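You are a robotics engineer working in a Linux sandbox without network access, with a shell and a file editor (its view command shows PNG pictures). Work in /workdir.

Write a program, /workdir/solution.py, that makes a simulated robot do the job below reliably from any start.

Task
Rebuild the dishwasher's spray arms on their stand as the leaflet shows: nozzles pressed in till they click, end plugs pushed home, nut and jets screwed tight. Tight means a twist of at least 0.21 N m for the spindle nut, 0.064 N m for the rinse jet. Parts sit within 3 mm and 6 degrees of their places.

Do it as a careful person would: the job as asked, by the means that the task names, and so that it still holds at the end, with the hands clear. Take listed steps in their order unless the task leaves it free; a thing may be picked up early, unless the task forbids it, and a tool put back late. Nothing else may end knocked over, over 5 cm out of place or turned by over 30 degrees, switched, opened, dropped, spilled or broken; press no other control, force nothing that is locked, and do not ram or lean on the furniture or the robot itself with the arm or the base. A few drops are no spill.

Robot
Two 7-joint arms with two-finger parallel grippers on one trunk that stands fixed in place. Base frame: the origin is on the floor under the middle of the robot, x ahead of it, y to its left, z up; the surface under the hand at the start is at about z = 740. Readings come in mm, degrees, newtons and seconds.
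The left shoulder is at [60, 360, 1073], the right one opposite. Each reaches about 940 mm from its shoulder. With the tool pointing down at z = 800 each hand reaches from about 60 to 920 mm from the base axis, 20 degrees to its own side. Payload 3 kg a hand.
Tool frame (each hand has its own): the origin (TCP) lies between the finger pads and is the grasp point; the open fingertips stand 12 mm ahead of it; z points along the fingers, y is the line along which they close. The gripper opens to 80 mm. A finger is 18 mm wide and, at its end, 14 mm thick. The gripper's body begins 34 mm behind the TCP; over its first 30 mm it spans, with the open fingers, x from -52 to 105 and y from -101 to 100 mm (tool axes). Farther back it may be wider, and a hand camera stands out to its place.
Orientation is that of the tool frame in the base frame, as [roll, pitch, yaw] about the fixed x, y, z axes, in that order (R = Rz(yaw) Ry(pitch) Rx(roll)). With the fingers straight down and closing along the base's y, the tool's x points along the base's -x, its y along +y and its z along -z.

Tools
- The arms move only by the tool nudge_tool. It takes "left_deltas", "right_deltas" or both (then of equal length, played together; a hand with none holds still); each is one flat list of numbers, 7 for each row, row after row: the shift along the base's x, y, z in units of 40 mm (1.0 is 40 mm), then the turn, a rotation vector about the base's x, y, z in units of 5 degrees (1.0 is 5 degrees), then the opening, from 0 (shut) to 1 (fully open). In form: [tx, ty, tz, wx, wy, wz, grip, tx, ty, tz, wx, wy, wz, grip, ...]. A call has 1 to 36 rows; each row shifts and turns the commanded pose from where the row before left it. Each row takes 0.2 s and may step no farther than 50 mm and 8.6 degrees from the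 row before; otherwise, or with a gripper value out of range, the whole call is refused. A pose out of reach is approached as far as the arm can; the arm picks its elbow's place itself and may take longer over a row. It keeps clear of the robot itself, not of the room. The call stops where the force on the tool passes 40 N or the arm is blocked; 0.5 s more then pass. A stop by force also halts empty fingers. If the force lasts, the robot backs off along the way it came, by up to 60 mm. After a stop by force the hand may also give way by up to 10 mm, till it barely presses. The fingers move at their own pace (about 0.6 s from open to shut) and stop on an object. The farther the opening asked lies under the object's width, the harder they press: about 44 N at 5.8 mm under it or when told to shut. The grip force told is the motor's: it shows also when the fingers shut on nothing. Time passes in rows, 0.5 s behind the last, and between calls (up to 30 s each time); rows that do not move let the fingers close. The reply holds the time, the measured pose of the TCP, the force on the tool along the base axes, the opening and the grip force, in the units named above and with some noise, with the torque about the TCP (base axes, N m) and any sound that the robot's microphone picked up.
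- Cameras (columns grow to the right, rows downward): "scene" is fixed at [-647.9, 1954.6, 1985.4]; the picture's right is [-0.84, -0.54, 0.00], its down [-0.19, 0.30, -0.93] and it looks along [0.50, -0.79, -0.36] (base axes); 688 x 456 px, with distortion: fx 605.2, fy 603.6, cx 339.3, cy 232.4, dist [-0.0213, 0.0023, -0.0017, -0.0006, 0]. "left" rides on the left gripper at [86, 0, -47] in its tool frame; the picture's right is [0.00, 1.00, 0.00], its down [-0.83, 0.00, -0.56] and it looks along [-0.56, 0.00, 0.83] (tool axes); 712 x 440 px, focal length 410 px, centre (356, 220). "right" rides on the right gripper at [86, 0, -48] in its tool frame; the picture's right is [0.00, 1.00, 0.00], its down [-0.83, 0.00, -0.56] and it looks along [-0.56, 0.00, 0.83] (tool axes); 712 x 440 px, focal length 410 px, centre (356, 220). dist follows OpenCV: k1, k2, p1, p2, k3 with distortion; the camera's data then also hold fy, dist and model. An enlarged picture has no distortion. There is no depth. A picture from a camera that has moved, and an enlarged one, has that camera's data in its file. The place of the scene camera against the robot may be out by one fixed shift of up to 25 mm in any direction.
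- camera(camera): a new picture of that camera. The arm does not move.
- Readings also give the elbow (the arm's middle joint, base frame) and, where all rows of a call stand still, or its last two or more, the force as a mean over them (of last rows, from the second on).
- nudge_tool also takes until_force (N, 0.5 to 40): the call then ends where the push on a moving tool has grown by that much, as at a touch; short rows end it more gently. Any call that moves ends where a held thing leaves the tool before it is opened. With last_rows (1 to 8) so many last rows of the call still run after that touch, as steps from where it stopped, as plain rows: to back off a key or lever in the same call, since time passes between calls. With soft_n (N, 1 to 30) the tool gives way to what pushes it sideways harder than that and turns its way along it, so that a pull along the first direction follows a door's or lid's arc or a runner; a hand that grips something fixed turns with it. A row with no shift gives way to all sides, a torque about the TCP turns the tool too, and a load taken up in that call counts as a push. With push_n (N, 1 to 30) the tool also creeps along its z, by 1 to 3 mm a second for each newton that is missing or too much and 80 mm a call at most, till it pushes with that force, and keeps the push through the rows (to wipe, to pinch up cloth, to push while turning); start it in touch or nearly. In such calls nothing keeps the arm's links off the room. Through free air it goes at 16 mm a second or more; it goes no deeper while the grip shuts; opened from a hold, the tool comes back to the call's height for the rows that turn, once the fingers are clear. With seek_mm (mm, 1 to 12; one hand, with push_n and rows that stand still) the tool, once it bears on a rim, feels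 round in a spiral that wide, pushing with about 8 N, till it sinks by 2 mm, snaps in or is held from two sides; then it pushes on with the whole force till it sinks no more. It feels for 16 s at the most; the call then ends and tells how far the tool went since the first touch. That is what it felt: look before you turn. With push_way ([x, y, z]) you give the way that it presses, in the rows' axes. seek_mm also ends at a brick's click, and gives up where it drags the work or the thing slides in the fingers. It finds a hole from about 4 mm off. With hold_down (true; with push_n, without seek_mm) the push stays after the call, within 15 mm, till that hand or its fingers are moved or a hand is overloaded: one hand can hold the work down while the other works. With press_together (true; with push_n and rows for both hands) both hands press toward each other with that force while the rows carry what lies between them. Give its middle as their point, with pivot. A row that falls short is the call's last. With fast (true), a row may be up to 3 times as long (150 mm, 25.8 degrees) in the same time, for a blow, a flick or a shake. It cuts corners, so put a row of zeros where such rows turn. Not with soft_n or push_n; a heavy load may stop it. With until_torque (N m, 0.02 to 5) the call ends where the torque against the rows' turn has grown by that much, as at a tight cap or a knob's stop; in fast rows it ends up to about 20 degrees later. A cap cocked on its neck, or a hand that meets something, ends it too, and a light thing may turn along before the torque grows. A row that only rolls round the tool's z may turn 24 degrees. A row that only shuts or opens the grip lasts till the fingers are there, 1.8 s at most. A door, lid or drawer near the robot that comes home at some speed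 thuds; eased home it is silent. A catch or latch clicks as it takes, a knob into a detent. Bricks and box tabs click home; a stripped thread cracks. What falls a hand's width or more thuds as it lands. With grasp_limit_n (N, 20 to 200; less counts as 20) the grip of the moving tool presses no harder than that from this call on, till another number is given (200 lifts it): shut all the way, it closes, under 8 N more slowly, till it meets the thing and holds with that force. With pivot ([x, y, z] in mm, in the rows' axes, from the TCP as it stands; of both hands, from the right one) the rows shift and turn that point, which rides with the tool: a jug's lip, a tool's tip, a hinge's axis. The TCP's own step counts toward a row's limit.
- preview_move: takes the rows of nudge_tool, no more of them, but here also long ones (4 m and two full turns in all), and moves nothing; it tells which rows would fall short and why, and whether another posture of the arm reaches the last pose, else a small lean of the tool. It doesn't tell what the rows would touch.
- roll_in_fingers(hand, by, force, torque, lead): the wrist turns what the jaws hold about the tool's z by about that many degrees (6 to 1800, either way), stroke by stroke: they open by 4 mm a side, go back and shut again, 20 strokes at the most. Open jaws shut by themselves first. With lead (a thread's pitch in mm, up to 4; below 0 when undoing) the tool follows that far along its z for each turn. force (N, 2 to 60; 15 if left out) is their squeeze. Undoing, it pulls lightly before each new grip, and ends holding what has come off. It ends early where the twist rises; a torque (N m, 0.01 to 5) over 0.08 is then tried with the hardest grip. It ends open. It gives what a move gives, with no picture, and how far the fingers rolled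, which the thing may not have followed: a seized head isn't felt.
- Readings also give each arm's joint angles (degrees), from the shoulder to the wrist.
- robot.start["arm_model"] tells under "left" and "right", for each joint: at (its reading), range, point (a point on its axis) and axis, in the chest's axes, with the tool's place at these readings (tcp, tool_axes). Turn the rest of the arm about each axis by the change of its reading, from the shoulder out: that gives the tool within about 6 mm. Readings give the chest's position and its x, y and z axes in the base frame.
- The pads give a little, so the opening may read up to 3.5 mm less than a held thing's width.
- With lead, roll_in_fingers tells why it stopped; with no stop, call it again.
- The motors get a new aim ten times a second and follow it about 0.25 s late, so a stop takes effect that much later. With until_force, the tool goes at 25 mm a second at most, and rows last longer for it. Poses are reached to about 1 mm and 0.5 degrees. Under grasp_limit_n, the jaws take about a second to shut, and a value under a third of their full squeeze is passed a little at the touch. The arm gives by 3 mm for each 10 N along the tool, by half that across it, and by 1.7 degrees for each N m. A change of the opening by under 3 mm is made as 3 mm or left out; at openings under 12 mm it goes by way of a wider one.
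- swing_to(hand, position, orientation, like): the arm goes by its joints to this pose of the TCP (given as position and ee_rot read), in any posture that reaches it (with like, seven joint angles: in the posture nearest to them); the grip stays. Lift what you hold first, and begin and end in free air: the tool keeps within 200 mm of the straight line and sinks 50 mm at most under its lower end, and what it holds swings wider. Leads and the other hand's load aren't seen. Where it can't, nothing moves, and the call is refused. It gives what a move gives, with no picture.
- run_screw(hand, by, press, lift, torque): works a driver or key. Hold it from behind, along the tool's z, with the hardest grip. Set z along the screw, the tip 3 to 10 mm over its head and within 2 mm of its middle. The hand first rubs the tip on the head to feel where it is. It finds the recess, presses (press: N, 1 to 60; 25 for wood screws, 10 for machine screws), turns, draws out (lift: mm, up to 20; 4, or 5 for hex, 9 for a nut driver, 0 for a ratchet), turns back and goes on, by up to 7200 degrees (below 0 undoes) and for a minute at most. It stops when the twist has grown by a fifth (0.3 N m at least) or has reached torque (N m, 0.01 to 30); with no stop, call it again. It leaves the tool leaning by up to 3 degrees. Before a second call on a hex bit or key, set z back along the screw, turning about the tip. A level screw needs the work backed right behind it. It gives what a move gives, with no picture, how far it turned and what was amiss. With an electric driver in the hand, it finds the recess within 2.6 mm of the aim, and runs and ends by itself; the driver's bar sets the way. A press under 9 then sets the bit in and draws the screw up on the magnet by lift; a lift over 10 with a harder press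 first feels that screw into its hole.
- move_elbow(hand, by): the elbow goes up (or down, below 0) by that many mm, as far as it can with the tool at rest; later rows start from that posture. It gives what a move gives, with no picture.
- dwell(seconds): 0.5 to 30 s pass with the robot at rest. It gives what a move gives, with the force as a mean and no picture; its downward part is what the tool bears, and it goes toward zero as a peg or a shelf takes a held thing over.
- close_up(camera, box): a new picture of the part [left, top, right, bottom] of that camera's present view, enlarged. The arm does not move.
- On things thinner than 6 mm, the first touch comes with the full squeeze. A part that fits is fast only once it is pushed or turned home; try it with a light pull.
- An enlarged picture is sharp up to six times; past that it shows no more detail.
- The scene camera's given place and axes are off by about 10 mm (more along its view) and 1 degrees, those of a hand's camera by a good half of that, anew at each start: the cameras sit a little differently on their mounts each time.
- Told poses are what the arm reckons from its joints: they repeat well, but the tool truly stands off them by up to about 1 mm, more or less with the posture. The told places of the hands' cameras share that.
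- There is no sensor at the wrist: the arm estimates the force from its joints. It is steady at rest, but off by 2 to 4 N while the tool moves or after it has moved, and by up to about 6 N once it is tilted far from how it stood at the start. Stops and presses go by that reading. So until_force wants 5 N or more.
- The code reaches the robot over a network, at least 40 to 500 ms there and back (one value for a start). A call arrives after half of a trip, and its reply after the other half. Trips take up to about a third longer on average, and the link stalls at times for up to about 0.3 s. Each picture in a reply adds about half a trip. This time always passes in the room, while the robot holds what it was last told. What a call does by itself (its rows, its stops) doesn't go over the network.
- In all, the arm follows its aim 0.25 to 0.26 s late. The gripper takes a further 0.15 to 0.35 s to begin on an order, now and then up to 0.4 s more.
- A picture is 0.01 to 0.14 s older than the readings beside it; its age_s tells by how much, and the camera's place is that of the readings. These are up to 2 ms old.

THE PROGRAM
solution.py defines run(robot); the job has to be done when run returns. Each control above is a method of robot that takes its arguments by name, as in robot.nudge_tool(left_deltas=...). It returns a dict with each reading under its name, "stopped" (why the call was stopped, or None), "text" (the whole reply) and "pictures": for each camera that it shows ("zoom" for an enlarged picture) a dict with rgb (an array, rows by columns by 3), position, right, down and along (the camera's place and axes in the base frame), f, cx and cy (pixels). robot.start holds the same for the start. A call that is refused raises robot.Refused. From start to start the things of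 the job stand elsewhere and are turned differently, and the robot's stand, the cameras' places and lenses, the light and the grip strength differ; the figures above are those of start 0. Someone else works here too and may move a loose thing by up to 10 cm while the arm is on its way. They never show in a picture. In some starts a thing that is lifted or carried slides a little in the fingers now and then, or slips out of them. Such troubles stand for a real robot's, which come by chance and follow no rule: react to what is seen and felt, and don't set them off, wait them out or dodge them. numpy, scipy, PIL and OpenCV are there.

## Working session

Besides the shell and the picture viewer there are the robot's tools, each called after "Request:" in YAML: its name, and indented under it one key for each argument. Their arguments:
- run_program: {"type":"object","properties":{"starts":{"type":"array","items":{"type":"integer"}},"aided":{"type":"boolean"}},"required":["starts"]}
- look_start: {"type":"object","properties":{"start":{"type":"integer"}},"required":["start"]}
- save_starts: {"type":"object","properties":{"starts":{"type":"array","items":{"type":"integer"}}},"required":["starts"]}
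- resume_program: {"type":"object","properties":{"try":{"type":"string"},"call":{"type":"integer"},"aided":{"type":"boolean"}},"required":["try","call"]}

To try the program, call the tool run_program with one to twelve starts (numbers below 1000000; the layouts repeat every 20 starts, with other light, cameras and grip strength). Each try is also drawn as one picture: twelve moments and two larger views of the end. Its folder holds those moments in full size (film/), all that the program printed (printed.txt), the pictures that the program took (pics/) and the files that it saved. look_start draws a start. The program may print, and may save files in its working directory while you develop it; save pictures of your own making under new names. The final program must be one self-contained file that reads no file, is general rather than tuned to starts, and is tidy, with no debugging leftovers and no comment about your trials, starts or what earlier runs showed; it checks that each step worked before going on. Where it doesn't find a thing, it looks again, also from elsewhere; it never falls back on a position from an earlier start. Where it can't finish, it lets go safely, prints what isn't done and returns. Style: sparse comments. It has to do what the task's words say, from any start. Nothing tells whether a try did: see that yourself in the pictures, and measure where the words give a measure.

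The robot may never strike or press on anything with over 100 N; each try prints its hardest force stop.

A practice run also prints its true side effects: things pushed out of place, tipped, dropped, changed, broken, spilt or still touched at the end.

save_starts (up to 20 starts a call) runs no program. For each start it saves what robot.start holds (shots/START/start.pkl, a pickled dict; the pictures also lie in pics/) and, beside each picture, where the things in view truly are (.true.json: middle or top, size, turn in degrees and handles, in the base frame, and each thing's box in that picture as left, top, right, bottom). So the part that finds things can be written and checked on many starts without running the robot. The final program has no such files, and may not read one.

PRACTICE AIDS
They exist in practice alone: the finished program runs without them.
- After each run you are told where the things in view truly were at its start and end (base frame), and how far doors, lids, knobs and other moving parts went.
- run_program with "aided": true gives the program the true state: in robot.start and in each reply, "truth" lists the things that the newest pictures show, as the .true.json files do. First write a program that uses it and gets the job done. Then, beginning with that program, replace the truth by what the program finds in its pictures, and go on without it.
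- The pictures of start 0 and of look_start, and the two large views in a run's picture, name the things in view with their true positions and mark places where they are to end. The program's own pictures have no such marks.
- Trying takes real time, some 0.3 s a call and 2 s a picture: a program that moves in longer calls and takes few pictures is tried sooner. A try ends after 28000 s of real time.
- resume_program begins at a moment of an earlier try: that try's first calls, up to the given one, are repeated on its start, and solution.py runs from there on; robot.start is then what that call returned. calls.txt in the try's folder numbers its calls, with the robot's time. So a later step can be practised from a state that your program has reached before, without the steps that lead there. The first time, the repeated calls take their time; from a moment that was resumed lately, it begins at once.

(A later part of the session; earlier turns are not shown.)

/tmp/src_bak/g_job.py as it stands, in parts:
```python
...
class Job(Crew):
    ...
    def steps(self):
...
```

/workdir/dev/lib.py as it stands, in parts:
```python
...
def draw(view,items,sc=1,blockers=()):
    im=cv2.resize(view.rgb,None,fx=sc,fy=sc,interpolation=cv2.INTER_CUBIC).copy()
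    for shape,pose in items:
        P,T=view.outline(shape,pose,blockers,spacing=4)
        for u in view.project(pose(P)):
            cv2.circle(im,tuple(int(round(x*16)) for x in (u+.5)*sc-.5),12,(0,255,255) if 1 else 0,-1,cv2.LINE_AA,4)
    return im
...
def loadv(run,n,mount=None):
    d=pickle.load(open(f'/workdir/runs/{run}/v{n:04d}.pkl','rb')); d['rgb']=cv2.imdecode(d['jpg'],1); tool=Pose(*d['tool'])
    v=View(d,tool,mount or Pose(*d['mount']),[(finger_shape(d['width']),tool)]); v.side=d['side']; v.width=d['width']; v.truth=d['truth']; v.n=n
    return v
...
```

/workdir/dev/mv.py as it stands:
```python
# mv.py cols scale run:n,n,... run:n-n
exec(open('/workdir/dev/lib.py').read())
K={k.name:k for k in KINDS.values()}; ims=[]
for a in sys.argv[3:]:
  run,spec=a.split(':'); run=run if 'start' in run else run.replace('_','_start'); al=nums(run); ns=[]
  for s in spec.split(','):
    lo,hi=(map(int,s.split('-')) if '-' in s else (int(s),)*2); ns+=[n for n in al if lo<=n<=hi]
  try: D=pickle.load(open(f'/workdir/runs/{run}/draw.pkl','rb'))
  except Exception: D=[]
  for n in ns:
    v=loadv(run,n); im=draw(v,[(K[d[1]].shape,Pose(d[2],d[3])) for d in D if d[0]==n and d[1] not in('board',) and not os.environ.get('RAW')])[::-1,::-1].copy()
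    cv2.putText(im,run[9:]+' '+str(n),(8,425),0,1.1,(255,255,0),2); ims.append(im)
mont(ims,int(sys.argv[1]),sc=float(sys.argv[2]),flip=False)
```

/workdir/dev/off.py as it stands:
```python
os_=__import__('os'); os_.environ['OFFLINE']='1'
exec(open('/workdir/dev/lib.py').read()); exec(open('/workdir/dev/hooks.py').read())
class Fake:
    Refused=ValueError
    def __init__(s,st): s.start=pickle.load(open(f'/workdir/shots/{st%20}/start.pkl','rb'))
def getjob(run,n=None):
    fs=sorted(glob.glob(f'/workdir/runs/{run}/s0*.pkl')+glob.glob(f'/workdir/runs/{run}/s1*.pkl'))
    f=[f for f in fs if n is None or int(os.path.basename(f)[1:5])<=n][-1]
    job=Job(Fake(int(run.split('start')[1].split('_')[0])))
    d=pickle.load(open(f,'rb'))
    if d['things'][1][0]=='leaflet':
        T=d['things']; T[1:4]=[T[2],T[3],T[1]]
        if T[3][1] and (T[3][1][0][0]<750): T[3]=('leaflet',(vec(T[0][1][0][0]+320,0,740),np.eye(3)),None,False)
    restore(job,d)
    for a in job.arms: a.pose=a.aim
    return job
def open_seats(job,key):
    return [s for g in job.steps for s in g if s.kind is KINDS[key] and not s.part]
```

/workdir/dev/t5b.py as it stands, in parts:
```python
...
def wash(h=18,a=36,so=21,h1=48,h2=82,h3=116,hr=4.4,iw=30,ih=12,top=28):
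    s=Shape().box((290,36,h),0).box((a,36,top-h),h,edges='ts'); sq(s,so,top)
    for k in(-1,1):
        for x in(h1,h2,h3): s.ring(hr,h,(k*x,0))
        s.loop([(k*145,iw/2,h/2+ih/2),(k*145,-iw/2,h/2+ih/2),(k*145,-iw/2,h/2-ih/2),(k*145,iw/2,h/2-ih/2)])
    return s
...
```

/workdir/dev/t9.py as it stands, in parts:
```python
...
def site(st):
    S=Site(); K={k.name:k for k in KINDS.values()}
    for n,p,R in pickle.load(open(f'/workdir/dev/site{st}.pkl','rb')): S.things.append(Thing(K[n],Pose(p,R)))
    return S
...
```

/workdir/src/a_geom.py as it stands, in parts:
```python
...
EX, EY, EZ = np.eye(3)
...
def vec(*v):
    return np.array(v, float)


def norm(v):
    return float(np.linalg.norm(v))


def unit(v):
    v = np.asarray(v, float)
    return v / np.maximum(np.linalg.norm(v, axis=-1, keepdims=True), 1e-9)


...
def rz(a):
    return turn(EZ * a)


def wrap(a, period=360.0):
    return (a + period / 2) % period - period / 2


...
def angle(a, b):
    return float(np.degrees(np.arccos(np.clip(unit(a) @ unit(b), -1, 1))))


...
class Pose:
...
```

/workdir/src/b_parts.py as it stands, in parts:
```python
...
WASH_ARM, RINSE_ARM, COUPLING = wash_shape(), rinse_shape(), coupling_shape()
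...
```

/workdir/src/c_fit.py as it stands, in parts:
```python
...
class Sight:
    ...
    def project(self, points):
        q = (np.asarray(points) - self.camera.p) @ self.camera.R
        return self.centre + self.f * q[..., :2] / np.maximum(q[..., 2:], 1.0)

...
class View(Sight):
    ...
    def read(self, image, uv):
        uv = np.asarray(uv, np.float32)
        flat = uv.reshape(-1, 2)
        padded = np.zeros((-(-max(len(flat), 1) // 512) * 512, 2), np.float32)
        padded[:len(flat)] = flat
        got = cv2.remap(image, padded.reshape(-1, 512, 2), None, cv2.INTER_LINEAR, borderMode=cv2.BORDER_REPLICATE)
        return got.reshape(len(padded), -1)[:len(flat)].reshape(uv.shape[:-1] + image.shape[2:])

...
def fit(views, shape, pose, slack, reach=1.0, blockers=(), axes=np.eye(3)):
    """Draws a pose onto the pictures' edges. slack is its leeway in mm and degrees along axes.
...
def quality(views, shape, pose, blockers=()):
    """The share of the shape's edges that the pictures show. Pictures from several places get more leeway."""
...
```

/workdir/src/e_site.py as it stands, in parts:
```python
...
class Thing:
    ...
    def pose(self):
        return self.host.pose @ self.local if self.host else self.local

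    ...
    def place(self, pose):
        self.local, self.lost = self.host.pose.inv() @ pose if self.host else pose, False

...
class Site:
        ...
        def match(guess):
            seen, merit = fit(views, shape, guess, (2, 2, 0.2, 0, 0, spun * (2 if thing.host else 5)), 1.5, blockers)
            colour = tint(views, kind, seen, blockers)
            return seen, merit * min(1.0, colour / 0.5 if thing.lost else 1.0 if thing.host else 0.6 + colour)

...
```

```bash
cd /workdir; cat > /tmp/d3.py <<'EOF'
exec(open('/workdir/dev/off.py').read())
import re
for l in open('/tmp/nz.txt'):
    m=re.match(r'(\S+) (\d+) n . p *(-[345]\d)\. (.*)',l)
    if not m: continue
    run,n=m[1],int(m[2])
    dr=pickle.load(open(f'/workdir/runs/{run}/draw.pkl','rb'))
    e=[d for d in dr if d[0]==n and d[1]=='wash arm']
    if not e: continue
    job=getjob(run,n); wash=job.wash; before=wash.pose
    P=Pose(e[-1][2],e[-1][3]); wash.place(P)
    wide,close=loadv(run,n-1),loadv(run,n)
    seat=min((s for g in job.steps[2:4] for s in g),key=lambda s:norm(close.project(s.pose.p)-vec(356,220)) if (s.pose.p-close.camera.p)@close.camera.R[:,2]>0 else 1e9)
    sight=unit((seat.pose.p-close.camera.p)*(1,1,0)); ax=np.array([sight,np.cross(EZ,sight),EZ])
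    el=90-angle(close.camera.p-seat.pose.p,EZ)
    bodies=job.site.bodies(but=wash)
    Q,q=fit([wide],WASH_ARM,P,(3,3,1.5,.3,.3,1),2,bodies)
    Q,q2=fit([wide,close],WASH_ARM,Q,(2,2,1,.2,.2,1),1.2,bodies)
    T=[t for t in wide.truth if 'wash arm' in t['name']][0]
    tp=vec(*T['centre'])+rz(P.yaw+wrap(T['yaw']-P.yaw,180))@seat.at.p; tp[2]=792
    a=seat.at.p
    print(run[4:],n,m[3],'el',round(el),'old-true',np.round(ax@(P(a)-tp),1),'new-true',np.round(ax@(Q(a)-tp),1),'prior',np.round(ax@(before(a)-tp),1),round(quality([wide,close],WASH_ARM,P,bodies),2),round(q2,2),m[4][:22],flush=True)
EOF
python3 /tmp/d3.py
```

```text
start11 156 -52 el 26 old-true [-0.5 -0.3 -0.1] new-true [-0.6 -0.3 -0.1] prior [-0.6 -0.1 -0. ] 0.85 0.86 5.8T 0.3c see 0.6 0.72
start11 212 -45 el 28 old-true [-0.1 -0.3 -0.3] new-true [-0.1 -0.3 -0.3] prior [-0.2 -0.4 -0.3] 0.82 0.82 6.0T 3.7T see 3.8 0.72
start11 407 -45 el 32 old-true [ 0.8 -0.8 -0.4] new-true [ 0.1 -0.8 -0. ] prior [ 2.2 -4.4 -0.6] 0.82 0.86 6.3T 2.8T see 3.2 0.51
start12 142 -52 el 26 old-true [0.7 0.2 0.3] new-true [0.4 0.2 0.5] prior [ 0.3 -0.1  0.2] 0.76 0.77 4.8T -0.2Tc see 0.1 0.
start12 198 -53 el 25 old-true [ 0.2 -0.7 -0.1] new-true [ 0.8 -0.6 -0.4] prior [-0.2  0.8  0.1] 0.79 0.82 5.3T -0.5Tc see 1.6 0.
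start12 288 -45 el 32 old-true [-0.  -0.3 -0.6] new-true [ 0.5 -0.2 -0.9] prior [ 0.5  0.2 -0.4] 0.76 0.8 6.0T 2.2T see 2.5 0.67
start12 409 -45 el 30 old-true [ 0.8 -0.6 -0.3] new-true [-0.7 -0.4  0.6] prior [-1.1  0.2 -0.3] 0.71 0.85 6.4T -0.4Tc see 0.2 0.
start14 274 -45 el 31 old-true [ 0.8 -0.3  0.2] new-true [-0.  -0.2  0.8] prior [-0.6 -0.4 -0. ] 0.78 0.84 6.3T -0.1c see 0.1 0.7
start15 273 -45 el 29 old-true [0.2 0.4 0. ] new-true [ 0.3  0.3 -0. ] prior [ 0.9 -0.7  0.1] 0.76 0.76 5.5T -0.6c see 0.1 0.7
start16 140 -52 el 25 old-true [ 0.9  0.1 -0.3] new-true [ 1.2  0.1 -0.4] prior [ 0.4  1.1 -0.2] 0.8 0.81 5.7T 0.6Tc see 0.8 0.7
start16 190 -52 el 24 old-true [ 0.9 -1.  -0.2] new-true [-0.3 -1.1  0.4] prior [-1.9 -0.9 -0.5] 0.79 0.84 6.2T 0.6Tc see 0.2 0.7
start17 272 -53 el 25 old-true [0.3 0.1 0.2] new-true [0.3 0.1 0.2] prior [0.4 0.3 0.1] 0.82 0.82 5.8T 0.5Tc see 0.6 0.6
start17 323 -45 el 30 old-true [-0.3 -0.4  0.3] new-true [-0.6 -0.4  0.5] prior [-0.4 -0.3  0.2] 0.77 0.77 4.6T -0.9c see 0.1 0.6
start17 392 -45 el 30 old-true [-0.6  0.9  0.4] new-true [-0.5  0.9  0.4] prior [-0.6  0.7  0.4] 0.82 0.83 5.7T 1.2Tc see 1.2 0.7
start18 278 -45 el 30 old-true [ 0.2 -0.2 -0.2] new-true [ 0.4 -0.2 -0.4] prior [-0.2 -0.1 -0.2] 0.79 0.8 5.3T 0.1Tc see 0.1 0.7
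start19 149 -52 el 26 old-true [-1.3 -0.3 -0.3] new-true [-1.3 -0.3 -0.4] prior [-0.8 -0.7 -0.2] 0.81 0.81 5.8T 0.0Tc see 0.3 0.7
start19 256 -45 el 29 old-true [-1.9  0.2  0.1] new-true [-1.2 -0.  -0.2] prior [-0.6  0.3  0.2] 0.77 0.8 6.7T 6.6T 3.2 -1.1c se
start19 351 -45 el 29 old-true [ 0.5 -0.7 -0. ] new-true [-1.5 -0.4  1. ] prior [-0.7  1.1 -0.1] 0.71 0.83 6.9T 1.0Tc see 1.4 0.7
start3 188 -52 el 25 old-true [ 0.7 -0.9 -0.2] new-true [ 1.1 -0.9 -0.5] prior [ 0.6 -1.4 -0.6] 0.76 0.78 5.9T 0.3Tc see 0.3 0.7
start3 333 -45 el 32 old-true [ 1.4 -0.6 -0.6] new-true [ 0.9 -0.5 -0.2] prior [ 0.6 -0.5 -0.8] 0.8 0.82 5.8T 0.2Tc see 0.5 0.7
start8 216 -52 el 25 old-true [ 2.1 -0.6 -1.2] new-true [ 1.7 -0.6 -0.9] prior [ 1.1 -0.8 -1.4] 0.79 0.81 5.9T 0.2c see 0.4 0.71
start8 320 -37 el 36 old-true [ 2.6 -0.6 -0.8] new-true [-0.2 -1.3  1. ] prior [-0.8 -0.4 -1. ] 0.64 0.79 8.6T 8.4T 4.7T 2.1Tc s
start8 454 -45 el 32 old-true [ 1.  -0.5 -0.7] new-true [ 0.6 -0.5 -0.4] prior [ 0.4 -2.4 -0.7] 0.82 0.89 5.8T -0.4Tc see -0.0 0
start9 174 -52 el 26 old-true [-0.4  0.8 -0.3] new-true [ 0.3  0.8 -0.7] prior [ 1.3  0.7 -0.1] 0.81 0.84 6.0T 0.3Tc see 0.6 0.7
start9 232 -52 el 24 old-true [ 1.8 -1.4 -0. ] new-true [ 0.7 -1.4  0.5] prior [-0.2 -2.6 -0.3] 0.67 0.74 6.5T 0.2c see 0.4 0.69
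start9 266 -53 el 24 old-true [ 0.7 -1.5  0. ] new-true [ 0.4 -1.4  0.1] prior [ 0.3 -1.3 -0.1] 0.77 0.78 5.8T 0.2c see 0.4 0.75
start9 320 -45 el 30 old-true [-1.6 -1.4 -0.1] new-true [-1.2 -1.4 -0.3] prior [-0.3 -0.7  0.1] 0.79 0.8 5.7T -0.6Tc see -0.1 0
start16 142 -53 el 25 old-true [-0.2  0.5 -0.2] new-true [ 0.2  0.5 -0.4] prior [-0.7  2.6 -0.1] 0.8 0.81 5.9T 0.2Tc see 0.5 0.7
start16 197 -52 el 24 old-true [-0.6 -0.9  0.2] new-true [-0.6 -1.   0.2] prior [-1.  0.  0.] 0.79 0.84 5.8T -0.0Tc see -0.2 0
start16 276 -53 el 24 old-true [ 0.6 -0.6  0.2] new-true [ 0.5 -0.6  0.3] prior [-2.6  1.4  0. ] 0.8 0.81 6.0T 0.5Tc see 0.4 0.6
start18 272 -45 el 31 old-true [-0.6 -0.3  0.1] new-true [-0.1 -0.3 -0.2] prior [-0.6  0.3  0.2] 0.77 0.8 5.5T -1.2c see 0.1 0.7
start19 166 -53 el 25 old-true [-1.6 -0.8 -0.4] new-true [-1.4 -0.8 -0.5] prior [-2.  -0.8 -0.1] 0.74 0.76 5.8T -0.1Tc see -0.7 0
start19 246 -45 el 33 old-true [-1.5 -1.  -0.5] new-true [-0.8 -0.8 -0.8] prior [-1.2 -0.9 -0.4] 0.78 0.8 5.6T 0.1Tc see 0.3 0.7
start20 127 -52 el 26 old-true [ 0.9  0.3 -0.3] new-true [ 0.7  0.3 -0.3] prior [ 0.8  0.6 -0.4] 0.81 0.81 5.1T 0.4Tc see 0.4 0.7
start20 279 -45 el 28 old-true [ 1.   0.1 -0.3] new-true [ 0.6  0.2 -0.2] prior [-0.   0.5 -0.4] 0.76 0.77 7.2T 6.9T 3.8T 0.8Tc s
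start20 332 -52 el 24 old-true [-0.1 -0.3 -0.2] new-true [-0.1 -0.3 -0.2] prior [-0.9 -1.9 -0.3] 0.83 0.83 6.2T 0.3Tc see 0.5 0.7
start21 140 -52 el 24 old-true [ 0.2 -0.1  0.1] new-true [ 0.5 -0.1 -0.1] prior [ 0.2 -0.9  0.3] 0.82 0.83 5.8T 0.0Tc see 0.1 0.7
start21 196 -53 el 24 old-true [ 0.2 -0.3  0.1] new-true [ 0.1 -0.3  0.1] prior [ 0.2 -0.1  0. ] 0.82 0.82 5.8T -0.3Tc see -0.0 0
start22 150 -52 el 23 old-true [ 0.5 -1.3 -0.5] new-true [ 1.3 -1.4 -0.9] prior [ 1.3 -0.8 -0.4] 0.63 0.68 6.8T 4.3T see 3.2 0.24
start22 380 -52 el 23 old-true [ 0.5 -1.4 -0.5] new-true [ 0.9 -1.2 -0.7] prior [-1.2  0.2 -0.3] 0.66 0.7 5.3 0.1c see 0.7 0.74
start22 436 -45 el 30 old-true [ 0.5 -0.1 -0.3] new-true [-0.1 -0.   0.1] prior [ 4.8 -4.2 -0.6] 0.81 0.82 5.4 -0.5c see 0.0 0.66
start22 485 -45 el 29 old-true [ 0.2 -0.3 -0.1] new-true [-0.3 -0.3  0.2] prior [ 0.3  1.1 -0.2] 0.84 0.86 4.8T -0.6c see -0.2 0.
start24 144 -53 el 25 old-true [0.4 1.  0.3] new-true [-0.   1.   0.6] prior [0.2 0.7 0.3] 0.74 0.75 5.9T -0.1c see -0.5 0.
start24 304 -38 el 36 old-true [-0.5 -0.1  0.7] new-true [-0.2 -0.1  0.4] prior [ 0.5 -0.1  1. ] 0.79 0.81 5.5T -0.3c see 0.6 0.7
start24 355 -45 el 32 old-true [-1.2  0.7  0.3] new-true [-1.6  0.7  0.6] prior [-0.4  0.1  0.3] 0.79 0.81 4.8T -0.3c see 0.3 0.7
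start27 354 -45 el 30 old-true [ 0.  -0.6  0.1] new-true [-0.3 -0.6  0.3] prior [-0.4 -0.1 -0.2] 0.85 0.87 5.2T -1.4c see 0.1 0.7
start3 140 -53 el 25 old-true [ 1.2  0.6 -0.3] new-true [ 1.1  0.5 -0.2] prior [ 0.4 -0.7 -0.6] 0.81 0.82 5.5T -0.1Tc see 0.1 0.
start3 286 -45 el 31 old-true [ 2.3 -0.3 -0.6] new-true [ 1.6 -0.2 -0. ] prior [ 1.5 -0.5 -0.9] 0.77 0.82 5.7T -0.0Tc see 0.4 0.
start30 330 -53 el 25 old-true [ 0.1 -0.2  0. ] new-true [ 0.  -0.2  0.1] prior [ 0.7 -0.  -0.1] 0.77 0.79 5.6T 0.7Tc see 0.9 0.7
start30 416 -45 el 30 old-true [0.1 0.4 0.1] new-true [-0.4  0.2  0.2] prior [0.7 0.3 0.1] 0.78 0.78 5.8T 1.1T see -1.8 0.3
start30 493 -45 el 30 old-true [ 0.3 -0.4  0.1] new-true [-0.2 -0.6  0.3] prior [ 1.6 -0.   0.1] 0.77 0.78 4.5T -0.5c see 0.1 0.6
start6 273 -45 el 29 old-true [ 0.2 -0.1 -0.6] new-true [ 0.3 -0.1 -0.6] prior [ 1.   0.1 -0.5] 0.9 0.91 4.6T -0.8c see -0.2 0.
```

```bash
cd /workdir; W=200 dev/lg 027_start30 110 | grep -v "sight.*board\|preview_move\|hyp" | awk '{n=substr($1,2)+0} n<=168' | head -50; W=200 dev/lg 027_start30 395 | grep -v "sight.*board\|preview_move\|hyp" | awk '{n=substr($1,2)+0} n<=430 && n>0' | head -30;  python3 dev/mv.py 4 0.55 027_30:144,145,146,147,148,413,414,415,416,427,428,432
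```

```text
[113 249s]   . nudge_tool {'right_deltas': 6, 'until_force': 9} [461.9, 314.1, 756.4] [179.8, -15.0, 127.7] F[-0.5, -0.2, -0.1] T[-0.15, -0.1, 0.07] w27.0 g0.1 q[49, 68, 13, 60, 4, 48, 104]
[118 256s] grip blue nozzle 20.1 21.2 [-0.38 -0.33 -0.06 -0.4   0.18 -0.14]
[122 267s]   . nudge_tool {'right_deltas': 15, 'until_force': 5} [699.4, 7.0, 755.9] [-179.8, -0.2, 150.1] F[0.8, 0.4, 0.3] T[-0.18, 0.03, 0.04] w20.1 g27.1 q[26, 59, 6, 74, -7, 47, 63] stopped in row
[122 267s] laid [ 0.38  0.16 -1.   -0.07  0.27  0.1 ] [0.8 0.4 0.3]
[125 271s] plan blue nozzle left 6.2 final [695.    5.  748.5] [60. 37.] [499.01  32.89 791.92] [142. -53.] [-7.24  0.   14.21] 17.0 7.0
[131 289s] sight 131 blue nozzle [ 2.19 -2.24 -0.01 -0.   -0.    0.56] 0.64
[132 289s] sight 132 blue nozzle [-0.18  0.02  0.01 -0.   -0.    0.01] 0.72
[136 297s]   . nudge_tool {'left_deltas': 7, 'until_force': 9} [703.6, 14.8, 755.3] [-179.8, -37.6, -119.4] F[-0.6, -0.9, 1.6] T[0.32, 0.13, 0.12] w31.0 g0.1 q[14, 64, 10, 68, 33, 60, 60]
[141 303s] grip blue nozzle 15.6 17.0 [-0.29 -0.26 -0.05 -0.16 -0.09  0.14]
[145 319s] sight 145 stand [0. 0. 0. 0. 0. 0.] None
[147 321s] load 147 blue nozzle [-0.05  0.1  -0.06  0.    0.    0.  ] 0.69 15.6
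[148 321s] sight 148 stand [0. 0. 0. 0. 0. 0.] None
[148 321s] sight 148 wash arm [0. 0. 0. 0. 0. 0.] None
[150 329s] sight 150 blue nozzle [ 0.3  -0.21 -0.   -0.    0.    0.07] 0.4
[150 329s] sight 150 thrust ring [-1.24  0.48 -0.    0.    0.    0.  ] 0.67
[150 329s] sight 150 rinse arm [-1.47  0.92  0.    0.    0.   -0.09] 0.78
[150 329s] sight 150 square coupling [-0.35  1.07 -0.01  0.    0.    0.15] 0.74
[150 329s] sight 150 spindle nut [-0.99  0.33  0.    0.    0.    0.  ] 0.67
[150 329s] found stand [549.4  97.5 740. ] z[0. 0. 1.] yaw 52.0 0.74
[150 329s] found blue nozzle [599.4 319.  754. ] z[ 0. -0. -1.] yaw 0.0 0.65
[152 344s] sight 152 stand [0. 0. 0. 0. 0. 0.] None
[154 346s] load 154 blue nozzle [ 0.02  0.01  0.03  0.   -0.    0.  ] 0.68 15.6
[155 346s] sight 155 stand [0. 0. 0. 0. 0. 0.] None
[155 346s] sight 155 wash arm [0. 0. 0. 0. 0. 0.] None
[157 355s] sight 157 blue nozzle [-0.26  0.08 -0.    0.    0.    0.  ] 0.64
[157 355s] sight 157 thrust ring [-0.02  0.2  -0.    0.    0.    0.  ] 0.66
[157 355s] sight 157 rinse arm [ 0.01  0.39 -0.01  0.    0.   -0.01] 0.75
[157 355s] sight 157 square coupling [-0.12  0.67 -0.    0.    0.    1.15] 0.74
[157 355s] sight 157 spindle nut [-0.03  0.28 -0.    0.    0.    0.  ] 0.7
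[157 355s] found stand [549.3  97.7 740. ] z[0. 0. 1.] yaw 52.0 0.74
[159 367s] sight 159 stand [0. 0. 0. 0. 0. 0.] None
[161 369s] load 161 blue nozzle [ 0.03 -0.02  0.04 -0.    0.   -0.  ] 0.68 15.6
[162 369s] sight 162 stand [0. 0. 0. 0. 0. 0.] None
[162 369s] sight 162 wash arm [0. 0. 0. 0. 0. 0.] None
[164 377s] sight 164 blue nozzle [-0.42  0.09  0.    0.    0.    0.  ] 0.67
[164 377s] sight 164 thrust ring [-0.59 -0.04 -0.    0.    0.    0.  ] 0.65
[164 377s] sight 164 rinse arm [-0.65 -0.3   0.    0.    0.    0.14] 0.76
[164 377s] sight 164 square coupling [-0.77 -0.54 -0.    0.    0.   -2.12] 0.75
[164 377s] sight 164 spindle nut [-0.65 -0.1  -0.    0.    0.    0.  ] 0.71
[164 377s] found stand [548.7  97.8 740. ] z[0. 0. 1.] yaw 52.0 0.75
[164 377s] TROUBLE the blue nozzle did not go on
[168 391s]   . nudge_tool {'left_deltas': 15, 'until_force': 5} [704.8, 15.0, 755.5] [-179.6, -37.7, -119.9] F[1.5, -1.2, 0.5] T[0.37, 0.31, 0.09] w15.6 g26.5 q[6, 66, 21, 68, 20, 58, 65] stopped in r
[168 391s] laid [ 0.81 -0.16 -0.25 -0.33 -0.18 -0.23] [ 1.5 -1.2  0.5]
  File "solution.py", line 2133, in run
    for seats in job.steps: job.do_step(seats)
  File "solution.py", line 2029, in do_step
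    self.fit_one([seat for seat in seats if not seat.part])
  File "solution.py", line 2008, in fit_one
    plan = self.approach(thing, seats)
  File "solution.py", line 1575, in approach
[397 905s] plan blue nozzle left 6.4 final [480.   495.   768.58] [-60.  45.] [579.04 134.29 792.06] [-158.  -45.] [-6.05  0.   15.08] 17.0 7.0
[401 912s] sight 401 blue nozzle [-1.2   0.78 -0.   -0.   -0.    0.76] 0.65
[402 912s] sight 402 blue nozzle [-0.13 -0.05  0.    0.   -0.    0.21] 0.75
[404 917s]   . nudge_tool {'left_deltas': 6, 'until_force': 9} [486.5, 483.5, 775.3] [-179.9, -44.9, 120.9] F[1.0, 0.0, -0.8] T[0.02, 0.01, 0.18] w31.5 g0.1 q[27, 34, -30, 131, -31, 48, -34]
[409 923s] grip blue nozzle 15.8 17.0 [-0.33 -0.5   0.57  0.02 -0.23  0.02]
[412 931s] sight 412 stand [-0.42 -0.63  0.01  0.    0.   -0.23] 0.64
[414 934s] load 414 blue nozzle [ 0.12 -0.18  0.15 -0.   -0.   -0.  ] 0.49 15.8
[415 934s] sight 415 stand [-0.2  -0.07  0.    0.    0.   -0.08] 0.66
[415 934s] sight 415 wash arm [1.31 0.88 0.05 0.   0.   0.3 ] 0.65
[416 934s] mouth 416 wash arm [-0.11 -0.06  0.02  0.    0.    0.  ] 0.82
[421 942s] over [-0.03  0.3  -0.18 -0.01  0.21 -0.03] [ 0.9 -0.4 -1.3]
[422 944s]   . nudge_tool {'left_deltas': 8, 'until_force': 8} [585.8, 137.2, 813.5] [-179.9, 45.2, 21.8] F[0.7, 2.5, 0.4] T[-0.14, 0.2, 0.31] w15.8 g26.6 q[15, 47, -1, 88, 26, 85, -156] stopped in ro
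[422 944s] advance 1 8 True 5.8 [0.7 2.5 0.4] False
[423 948s]   . nudge_tool {'left_deltas': 11, 'until_force': 24} [585.2, 137.0, 808.8] [-179.9, 45.2, 21.8] F[0.4, 1.1, 1.0] T[-0.01, 0.14, 0.2] w15.8 g27.4 q[15, 47, 0, 88, 25, 84, -156] stopped in r
[423 948s] advance -9 24 True 1.1 [0.4 1.1 1. ] False
[427 952s] sight 427 wash arm [ 1.02  0.78 -0.02 -0.   -0.   -0.18] 0.6
[428 952s] inspect 428 blue nozzle [-0.    0.05 -1.83  0.04 -0.1   0.  ] -1.8 0.31
[430 960s] sight 430 stand [ 0.33  0.59 -0.08  0.    0.    0.4 ] 0.77
```

View /tmp/m.png

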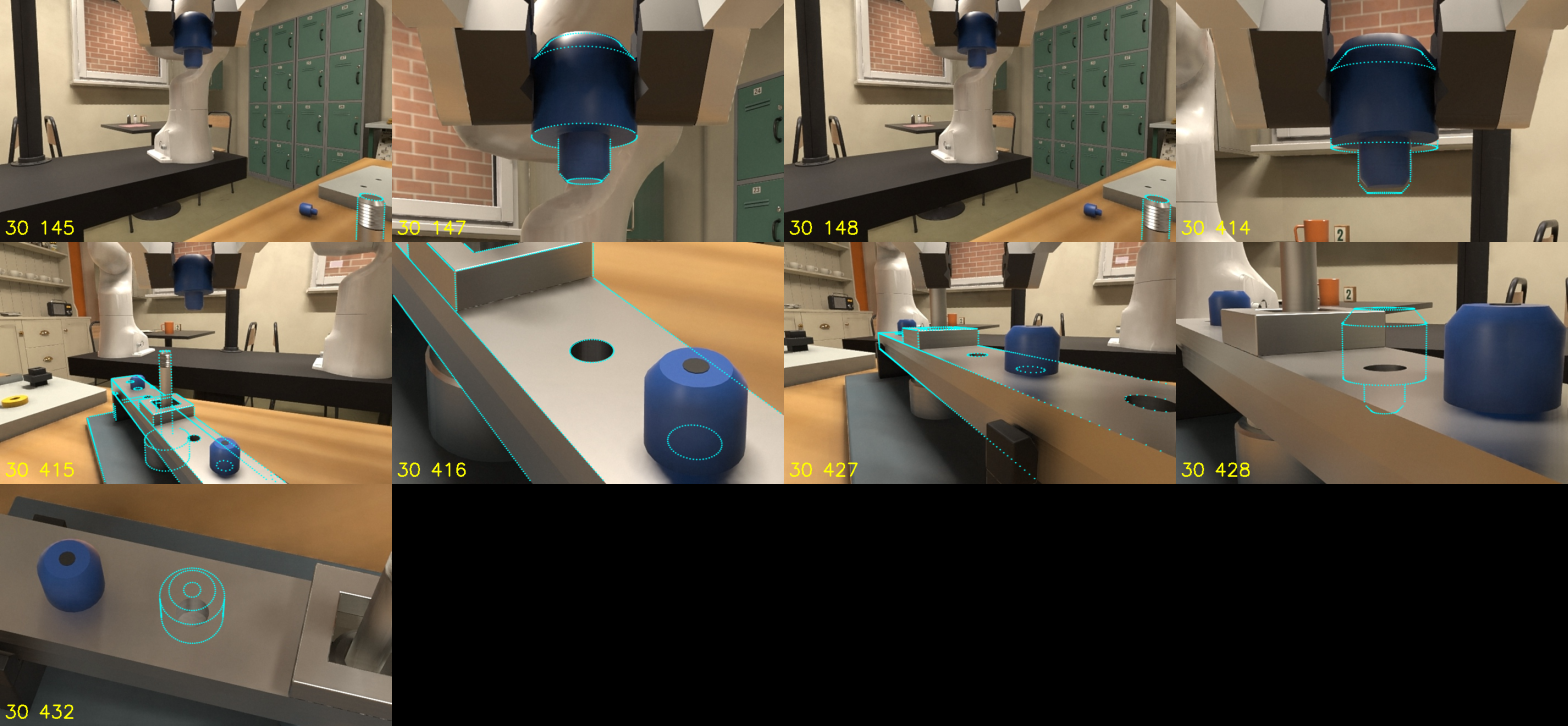

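```bash
cd /workdir; grep -a "^\[3[45][0-9] " runs/027_start22/log.txt | grep -v "sight\|hyp" | cut -c1-330 | sed -n 4,22p; echo; grep -a "^\[\(49[0-9]\|5[0-4][0-9]\) " runs/027_start22/log.txt | grep -v "sight\|hyp" | cut -c1-250 | sed -n 10,32p
```

```text
[343 638s]   . nudge_tool {'left_deltas': 2} [591.4, 57.2, 756.1] [180.0, -37.5, -150.4] F[-0.2, -0.1, 2.0] T[0.1, -0.15, -0.05] w15.4 g25.9 q[22, 52, 0, 88, 30, 69, 33] head pan, tilt: [-2.0, 46.3]
[343 638s] grip blue nozzle 15.4 17.0 [-0.29  0.01  0.42  0.    0.   -0.02]
[344 639s]   . nudge_tool {'left_deltas': 3} [591.4, 56.9, 768.4] [180.0, -37.5, -150.4] F[-0.8, 2.3, 0.2] T[-0.17, -0.2, -0.14] w15.4 g26.1 q[22, 50, 0, 89, 30, 70, 34] head pan, tilt: [-2.0, 46.3]
[345 647s]   . nudge_tool {'left_deltas': 36} [734.3, -1.8, 908.5] [179.7, 52.4, 68.8] F[-1.6, 0.6, 0.1] T[-0.04, -0.15, 0.03] w15.4 g26.2 q[-4, 61, 36, 67, 24, 65, -106] head pan, tilt: [-2.0, 46.3]
[347 649s]   . nudge_tool {'left_deltas': 4} [734.3, -2.8, 906.7] [179.8, 52.4, 68.3] F[-1.1, 1.3, -0.8] T[-0.16, -0.02, 0.05] w15.4 g26.3 q[-4, 61, 36, 66, 24, 65, -106] head pan, tilt: [-2.0, 46.3]
[348 649s] load 348 blue nozzle [ 0.06 -0.19  0.09 -0.   -0.   -0.  ] 0.75 15.4
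[350 649s] mouth 350 wash arm [-0.31 -0.19 -0.09  0.    0.    0.  ] 0.65
[351 652s]   . nudge_tool {'left_deltas': 6} [722.5, -84.1, 827.8] [179.9, 52.3, 69.2] F[-0.8, 0.2, -1.6] T[-0.03, 0.11, -0.09] w15.4 g26.8 q[7, 74, 35, 54, 22, 60, -104] head pan, tilt: [-2.0, 46.3]
[352 653s]   . nudge_tool {'left_deltas': 5} [725.0, -83.4, 824.9] [178.8, 52.7, 68.5] F[-7.0, 4.1, 15.6] T[-0.16, -0.32, 0.2] w15.4 g26.0 q[7, 75, 35, 53, 22, 60, -105] head pan, tilt: [-2.0, 46.3]
[353 654s]   . nudge_tool {'left_deltas': 3} [728.2, -79.9, 823.1] [178.5, 52.2, 68.6] F[-1.0, 10.9, 23.6] T[-0.42, -0.57, 0.27] w15.4 g26.0 q[7, 75, 35, 52, 22, 60, -105] head pan, tilt: [-2.0, 46.3]
[353 654s] TROUBLE the left arm did not get through (out of reach)
[354 655s]   . nudge_tool {'left_deltas': 2} [720.6, -86.3, 809.8] [-178.7, 52.3, 70.1] F[-1.8, 2.5, 6.9] T[-0.02, 0.01, 0.23] w15.4 g26.3 q[8, 77, 34, 51, 22, 61, -104] head pan, tilt: [-2.0, 46.3]
[355 659s]   . nudge_tool {'left_deltas': 15} [711.9, -91.7, 922.9] [-176.0, 52.1, 71.3] F[0.2, 1.6, -1.0] T[-0.21, 0.09, -0.13] w15.4 g25.9 q[5, 64, 36, 58, 22, 65, -98] head pan, tilt: [-2.0, 46.3]
[356 667s]   . nudge_tool {'left_deltas': 36} [608.7, 65.4, 786.3] [179.8, -37.2, -150.3] F[-1.4, 1.5, -1.1] T[-0.11, 0.02, -0.06] w15.4 g26.1 q[21, 50, -1, 86, 30, 73, 34] head pan, tilt: [-2.0, 46.3]
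[357 668s]   . nudge_tool {'left_deltas': 3} [592.2, 56.9, 766.4] [179.8, -37.2, -150.3] F[-0.4, 2.1, 1.1] T[-0.01, -0.12, -0.05] w15.4 g25.7 q[22, 50, 0, 88, 30, 70, 34] head pan, tilt: [-2.0, 46.3]
[358 670s]   . nudge_tool {'left_deltas': 15, 'until_force': 5} [592.6, 57.1, 757.5] [179.8, -37.2, -150.3] F[-0.9, 3.7, 2.3] T[-0.09, -0.23, 0.17] w15.4 g25.7 q[22, 52, 0, 88, 30, 69, 33] head pan, tilt: [-2.0, 46.3] stopped in row 9 (left hand): the force on the tool changed by as much as was asked; the commanded pose now lies
[358 670s] laid [ 0.91 -0.09  1.82  0.29 -0.18 -0.04] [-0.9  3.7  2.3]
[359 672s]   . nudge_tool {'left_deltas': 3} [592.6, 57.0, 757.5] [179.8, -37.2, -150.3] F[-0.7, 3.9, 2.4] T[-0.09, -0.22, 0.17] w15.4 g26.5 q[22, 52, 0, 88, 30, 69, 33] head pan, tilt: [-2.0, 46.3]

[497 907s] inspect 497 red nozzle [ 0.01 -0.43 -0.16  0.26 -0.27 -0.  ] -0.2 0.71
[497 907s] TRUTH [('spray arm stand', [674.0, -88.0, 793.0], 174.0, 0), ('steel wash arm', [673.0, -88.0, 788.0], -6.0, 0), ('blue wash nozzle', [720.0, -92.0, 796.0], -92.0, 0), ('blue wash nozzle', [591.0, -80.0, 796.0], 68.0, 0), ('blue wash nozzl
[497 907s] plan red nozzle left 3.0 final [675.45 303.77 759.93] [30. 22.] [787.63 -99.89 792.08] [144.  22.] [ 1.42  0.   15.46] 17.0 7.0
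[498 911s]   . nudge_tool {'right_deltas': 6} [562.2, -74.5, 939.7] [-179.7, 44.7, 24.2] F[0.8, -0.3, -1.3] T[0.06, 0.22, -0.18] w22.7 g0.0 q[-9, 64, 65, 70, -35, 117, -150] head pan, tilt: [-2.0, 46.3]
[499 919s]   . nudge_tool {'right_deltas': 36} [370.5, -589.1, 1082.7] [179.9, 0.2, -169.2] F[0.0, 0.1, -1.4] T[0.12, 0.13, -0.35] w22.7 g0.1 q[-149, 56, 125, 142, -43, 81, -10] head pan, tilt: [-2.0, 46.3]
[500 921s]   . nudge_tool {'right_deltas': 7} [329.9, -698.3, 1099.9] [179.8, 0.4, 150.0] F[-0.2, 1.4, 0.4] T[-0.11, 0.09, -0.22] w22.7 g0.0 q[-153, 56, 119, 133, -46, 84, 17] head pan, tilt: [-2.0, 46.3]
[501 921s]   . preview_move {'left_deltas': 22} every row is in reach
[502 921s]   . preview_move {'left_deltas': 25} left hand would fall short: row 25 (row 25: the arm is stretched; short by 22.0 mm and 3.0 degrees; no clear posture reaches the last pose from here; it does with the tool turned by [-18.0, -24.0, 0.0] 
[502 921s] plan red nozzle left 3.5 final [675.45 303.77 759.93] [-75. -22.] [787.63 -99.89 792.08] [-36. -22.] [ 1.42 -0.   15.46] 17.0 7.0
[503 921s]   . preview_move {'left_deltas': 24} every row is in reach
[504 921s]   . preview_move {'left_deltas': 26} left hand would fall short: row 26 (row 26: the arm is stretched; short by 31.0 mm and 10.0 degrees; no clear posture reaches the last pose from here)
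[504 921s] plan red nozzle left 3.8 final [675.45 303.77 759.93] [30. 30.] [787.63 -99.89 792.08] [174.  30.] [-0.54  0.   16.44] 17.0 7.0
[505 921s]   . preview_move {'left_deltas': 22} every row is in reach
[506 921s]   . preview_move {'left_deltas': 25} left hand would fall short: row 23, 24, 25 (row 23: the arm is stretched; short by 9.0 mm and 2.0 degrees; no clear posture reaches the last pose from here)
[506 921s] plan red nozzle left 4.7 final [675.45 303.77 759.93] [-75. -22.] [787.63 -99.89 792.08] [-66. -22.] [-0.89 -0.   16.42] 17.0 7.0
[507 921s]   . preview_move {'left_deltas': 24} every row is in reach
[508 921s]   . preview_move {'left_deltas': 26} left hand would fall short: row 25, 26 (row 25: the arm is stretched; short by 39.0 mm and 3.0 degrees; no clear posture reaches the last pose from here)
[508 921s] plan red nozzle left 4.9 final [675.45 303.77 759.93] [30. 22.] [787.63 -99.89 792.08] [129.  22.] [ 1.42  0.   15.46] 17.0 7.0
[509 921s]   . preview_move {'left_deltas': 22} every row is in reach
[510 921s]   . preview_move {'left_deltas': 25} left hand would fall short: row 25 (row 25: the arm is stretched; short by 65.0 mm and 10.0 degrees; no clear posture reaches the last pose from here)
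[510 921s] plan red nozzle left 5.2 final [675.45 303.77 759.93] [-75. -22.] [787.63 -99.89 792.08] [-21. -22.] [ 1.42 -0.   15.46] 17.0 7.0
[511 921s]   . preview_move {'left_deltas': 24} every row is in reach
[512 921s]   . preview_move {'left_deltas': 26} left hand would fall short: row 26 (row 26: the arm is stretched; short by 31.0 mm and 10.0 degrees; no clear posture reaches the last pose from here)
```

```bash
cd /workdir; grep -a "^\[3[23][0-9] " runs/027_start19/log.txt | grep -v "hyp" | cut -c1-400 | tail -22; echo; grep -a "^\[\(39[0-9]\|45[0-5]\) " runs/027_start27/log.txt | grep -v "hyp" | cut -c1-200 | grep -v nudge | head -30
```

```text
[326 681s]   . nudge_tool {'left_deltas': 3} [352.3, -101.0, 816.5] [-179.9, -7.7, 62.4] F[0.2, 0.0, 0.3] T[-0.04, -0.05, 0.0] w15.7 g36.9 q[16, 35, 42, 122, -45, 45, -27] head pan, tilt: [-8.4, 52.9]
[327 682s]   . nudge_tool {'left_deltas': 3} [353.0, -101.0, 816.7] [179.5, -7.4, 62.5] F[0.4, 0.8, -0.1] T[-0.08, -0.09, -0.15] w15.7 g36.7 q[16, 35, 42, 122, -46, 44, -27] head pan, tilt: [-8.4, 52.9]
[327 682s] over [ 0.26  0.1   0.05 -0.32 -0.39  0.14] [ 0.4  0.8 -0.1]
[328 684s]   . nudge_tool {'left_deltas': 8, 'until_force': 8} [352.6, -101.2, 814.3] [179.5, -7.4, 62.5] F[0.7, 0.2, -0.3] T[0.14, 0.09, -0.08] w15.7 g37.2 q[16, 35, 42, 122, -46, 44, -27] head pan, tilt: [-8.4, 52.9] stopped in row 4 (left hand): the force on the tool changed by as much as was asked; the commanded pose now lies on the row's line, as far along as the tool got
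[328 684s] advance 1 8 True 7.7 [ 0.7  0.2 -0.3] False
[329 687s]   . nudge_tool {'left_deltas': 12, 'until_force': 24} [352.5, -101.1, 806.1] [179.5, -7.5, 62.5] F[-0.6, 0.2, 2.1] T[0.13, -0.16, -0.02] w15.7 g37.0 q[17, 36, 41, 122, -47, 43, -26] head pan, tilt: [-8.4, 52.9] heard: snap stopped in row 12 (left hand): the force on the tool changed by as much as was asked; the commanded pose now lies on the row's line, as far along as the tool got
[329 687s] advance -9 24 True -0.5 [-0.6  0.2  2.1] True
[330 688s]   . nudge_tool {'left_deltas': 2} [352.5, -101.1, 806.1] [179.5, -7.4, 62.5] F[-1.3, -0.4, 1.3] T[0.12, -0.19, -0.03] w15.7 g36.7 q[17, 36, 41, 122, -47, 43, -26] head pan, tilt: [-8.4, 52.9]
[331 690s]   . nudge_tool {'left_deltas': 2} [352.5, -101.1, 806.0] [179.5, -7.4, 62.5] F[-0.6, -0.8, 0.5] T[0.1, -0.2, -0.02] w22.7 g0.1 q[17, 36, 41, 122, -47, 43, -26] head pan, tilt: [-8.4, 52.9]
[332 691s]   . nudge_tool {'left_deltas': 4} [352.8, -101.1, 830.7] [179.5, -7.4, 62.5] F[0.2, -2.5, -0.3] T[0.19, 0.05, -0.21] w22.7 g0.1 q[15, 33, 44, 123, -44, 44, -28] head pan, tilt: [-8.4, 52.9]
[333 691s] sight 333 wash arm [-0.18  0.01 -0.06 -0.    0.    0.05] 0.71
[334 691s] inspect 334 blue nozzle [ 0.07 -0.08 -0.26  0.26 -0.37 -0.  ] -0.3 0.75
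[334 691s] TRUTH [('spray arm stand', [430.0, -75.0, 793.0], 18.0, 0), ('steel wash arm', [431.0, -76.0, 788.0], 18.0, 0), ('blue wash nozzle', [476.0, -62.0, 796.0], -55.0, 0), ('blue wash nozzle', [385.0, -90.0, 795.0], -118.0, 0), ('blue wash nozzle', [509.0, -51.0, 796.0], -177.0, 0), ('blue wash nozzle', [352.0, -101.0, 795.0], -118.0, 0), ('red wash nozzle', [338.0, 77.0, 748.0], -58.0, 90),
[334 691s] plan red nozzle right 8.3 RELAY [335.88  76.58 748.48] [32. -0.] [390.   135.   768.44] [-30.  -0.] [-5.85  0.    5.5 ] 17.0 7.0
[335 702s]   . nudge_tool {'left_deltas': 6} [352.6, -101.5, 925.2] [179.5, -7.4, 62.5] F[-0.7, -0.1, -1.3] T[-0.1, -0.04, -0.03] w22.7 g0.0 q[8, 21, 53, 123, -30, 52, -37] left hand out of reach, approached as far as the arm can: row 6 (row 6: the arm would meet the other arm; short by 14.0 mm and 0.0 degrees) head pan, tilt: [-8.4, 52.9]
[335 702s] TROUBLE the left arm did not get through (out of reach)
[336 703s]   . nudge_tool {'left_deltas': 2} [352.4, -101.7, 925.1] [179.5, -7.4, 62.5] F[-1.0, -0.2, -1.2] T[-0.1, -0.06, -0.05] w22.7 g0.2 q[8, 21, 53, 123, -30, 52, -37] head pan, tilt: [-8.4, 52.9]
[337 704s]   . nudge_tool {'left_deltas': 2} [352.4, -101.7, 925.1] [179.5, -7.4, 62.5] F[-0.9, -0.1, -1.2] T[-0.11, -0.06, -0.04] w22.7 g0.1 q[8, 21, 53, 123, -30, 52, -37] left hand out of reach, approached as far as the arm can: row 1 (row 1: the arm would meet the other arm; short by 7.0 mm and 0.0 degrees) head pan, tilt: [-8.4, 52.9]
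[337 704s] plan red nozzle right 12.3 RELAY [433.49 321.07 748.5 ] [85. -1.] [430.   135.   768.44] [-158.   -1.] [-8.81  0.02  4.15] 23.0 3.0
[338 710s]   . nudge_tool {'left_deltas': 2} [352.4, -101.7, 925.1] [179.5, -7.4, 62.5] F[-0.8, -0.1, -1.3] T[-0.11, -0.04, -0.03] w22.7 g0.1 q[8, 21, 53, 123, -30, 52, -37] left hand out of reach, approached as far as the arm can: row 1 (row 1: the arm would meet the other arm; short by 7.0 mm and 0.0 degrees) head pan, tilt: [-8.4, 52.9]
[338 710s] TROUBLE the left arm did not get through (out of reach)
[339 712s]   . nudge_tool {'left_deltas': 2} [352.4, -101.7, 925.1] [179.5, -7.4, 62.5] F[-0.9, -0.1, -1.2] T[-0.11, -0.05, -0.04] w22.7 g0.1 q[8, 21, 53, 123, -30, 52, -37] head pan, tilt: [-8.4, 52.9]

[390 737s] over [-0.24 -0.36 -0.64  0.27 -0.06  0.44] [ 0.2 -0.2 -0.5]
[391 739s] advance 1 8 True 6.0 [-0.2 -0.3  1.1] False
[392 742s] advance -9 24 False -0.7 [-1.6  1.  13.6] True
[396 746s] sight 396 wash arm [-0.21  0.47 -0.01 -0.   -0.   -0.08] 0.66
[397 746s] inspect 397 red nozzle [ 0.05 -0.23 -0.08  0.22  0.17 -0.  ] -0.1 0.72
[397 746s] TRUTH [('spray arm stand', [582.0, -94.0, 793.0], -13.0, 0), ('steel wash arm', [582.0, -94.0, 788.0], -13.0, 0), ('blue wash nozzle', [535.0, -83.0, 795.0], 2.0, 0), ('blue wash nozzle', [
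[397 746s] TROUBLE found no way to take the end plug
[399 755s] plan end plug left 5.1 RELAY [654.56 260.41 759.9 ] [-91. -15.] [595.   235.   767.94] [-60.  45.] [ 3.2   0.   18.93] 36 7.0
[450 841s] sight 450 wash arm [ 0.6  -0.19  0.04  0.    0.    0.25] 0.73
[451 841s] inspect 451 end plug [-0.34 -0.27 -0.07 -0.14 -0.12 -0.17] 0.3 0.61
[451 841s] TRUTH [('spray arm stand', [582.0, -94.0, 793.0], -13.0, 0), ('steel wash arm', [583.0, -95.0, 788.0], -13.0, 0), ('arm end plug', [442.0, -62.0, 782.0], 167.0, 177), ('arm end plug', [723.
[451 841s] TROUBLE found no way to take the end plug
[455 853s] found end plug [723.3 260.8 760. ] z[0. 0. 1.] yaw 88.6 0.76
[455 853s] TROUBLE found no way to take the end plug
```

```bash
cd /workdir; grep -a "right_deltas" runs/027_start19/log.txt | grep -a nudge | tail -5 | cut -c1-200; echo; echo "postures when parked"; for r in runs/027_*; do grep -a "nudge_tool.*\] \[3[23][0-9]\.[0-9], -\?[67][09][0-9]\.[0-9], 1[01][09][0-9]" $r/log.txt | grep -ao "\(left\|right\)_deltas\|q\[[^]]*\]" | paste - - ; grep -a "nudge_tool {'[a-z]*_deltas': [0-9]*} \[3[23][0-9]\.[0-9], -\?[67][09][0-9]\.[0-9], 1[01][09][0-9]" $r/log.txt | grep -ao "\(left\|right\)_deltas\|q\[[^]]*\]" | paste - - ; done | sort | awk '{print}' | tr -d ',' | sed 's/q\[//; s/\]//' | awk '{k=$1" "int(($2+400)/15)*15-400; c[k]++; e[k]=$0} END{for(k in c) print c[k], e[k]}' | sort -k2,2 -k3,3n
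```

```text
[220 489s]   . nudge_tool {'right_deltas': 2} [383.7, 132.6, 774.1] [179.9, -0.1, 30.0] F[-0.7, -0.6, 0.4] T[0.09, 0.01, 0.09] w22.3 g0.0 q[-60, -74, 111, 111, 81, 65, -196] head pan, tilt: [-8.4, 52.
[221 491s]   . nudge_tool {'right_deltas': 4} [384.4, 132.6, 799.4] [179.9, -0.1, 30.0] F[-0.6, 0.2, 0.2] T[-0.04, 0.12, -0.12] w22.3 g0.0 q[-60, -72, 109, 112, 79, 66, -196] head pan, tilt: [-8.4, 52
[222 496s]   . nudge_tool {'right_deltas': 6} [383.8, 131.9, 939.9] [179.9, -0.1, 30.0] F[-0.7, 0.9, 0.2] T[-0.21, 0.12, -0.06] w22.3 g0.0 q[-54, -64, 94, 113, 67, 76, -193] head pan, tilt: [-8.4, 52.
[223 504s]   . nudge_tool {'right_deltas': 36} [334.3, -630.0, 1090.4] [-179.6, 0.0, 169.9] F[-0.7, 0.4, 0.2] T[-0.12, 0.06, -0.11] w22.3 g0.0 q[-116, -62, 56, 141, 47, 86, -75] head pan, tilt: [-8.4,
[224 505s]   . nudge_tool {'right_deltas': 3} [330.6, -699.9, 1098.6] [180.0, 0.2, 149.9] F[0.0, 0.9, -0.1] T[-0.19, 0.22, 0.03] w22.3 g0.1 q[-131, -57, 61, 133, 48, 86, -60] head pan, tilt: [-8.4, 52

postures when parked
1 left_deltas	-127 -51 60 133 43 82 -57
4 left_deltas	-115 -39 54 135 32 73 -48
4 left_deltas	-98 -28 41 136 20 68 -38
2 left_deltas	-84 -24 30 136 13 66 -32
2 left_deltas	-60 -21 8 137 3 64 -24
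2 left_deltas	-52 -21 1 136 1 65 -22
12 left_deltas	-37 -22 -14 136 -5 65 -17
28 left_deltas	-25 -23 -24 136 -10 66 -13
9 left_deltas	-6 -28 -41 136 -20 68 -5
5 left_deltas	8 -36 -52 135 -29 72 3
8 right_deltas	-153 56 119 133 -46 84 17
4 right_deltas	-141 75 119 130 -59 101 26
1 right_deltas	-117 -40 55 134 33 75 -49
1 right_deltas	-114 -38 54 135 31 73 -47
1 right_deltas	-96 -28 40 135 18 68 -37
1 right_deltas	-76 -23 22 136 9 65 -29
4 right_deltas	-66 -22 13 136 5 65 -26
1 right_deltas	-52 -21 0 136 0 65 -22
7 right_deltas	-37 -22 -13 136 -5 65 -17
23 right_deltas	-25 -23 -24 136 -11 65 -13
10 right_deltas	2 -32 -47 135 -24 70 -2
2 right_deltas	16 -43 -57 134 -36 76 8
```

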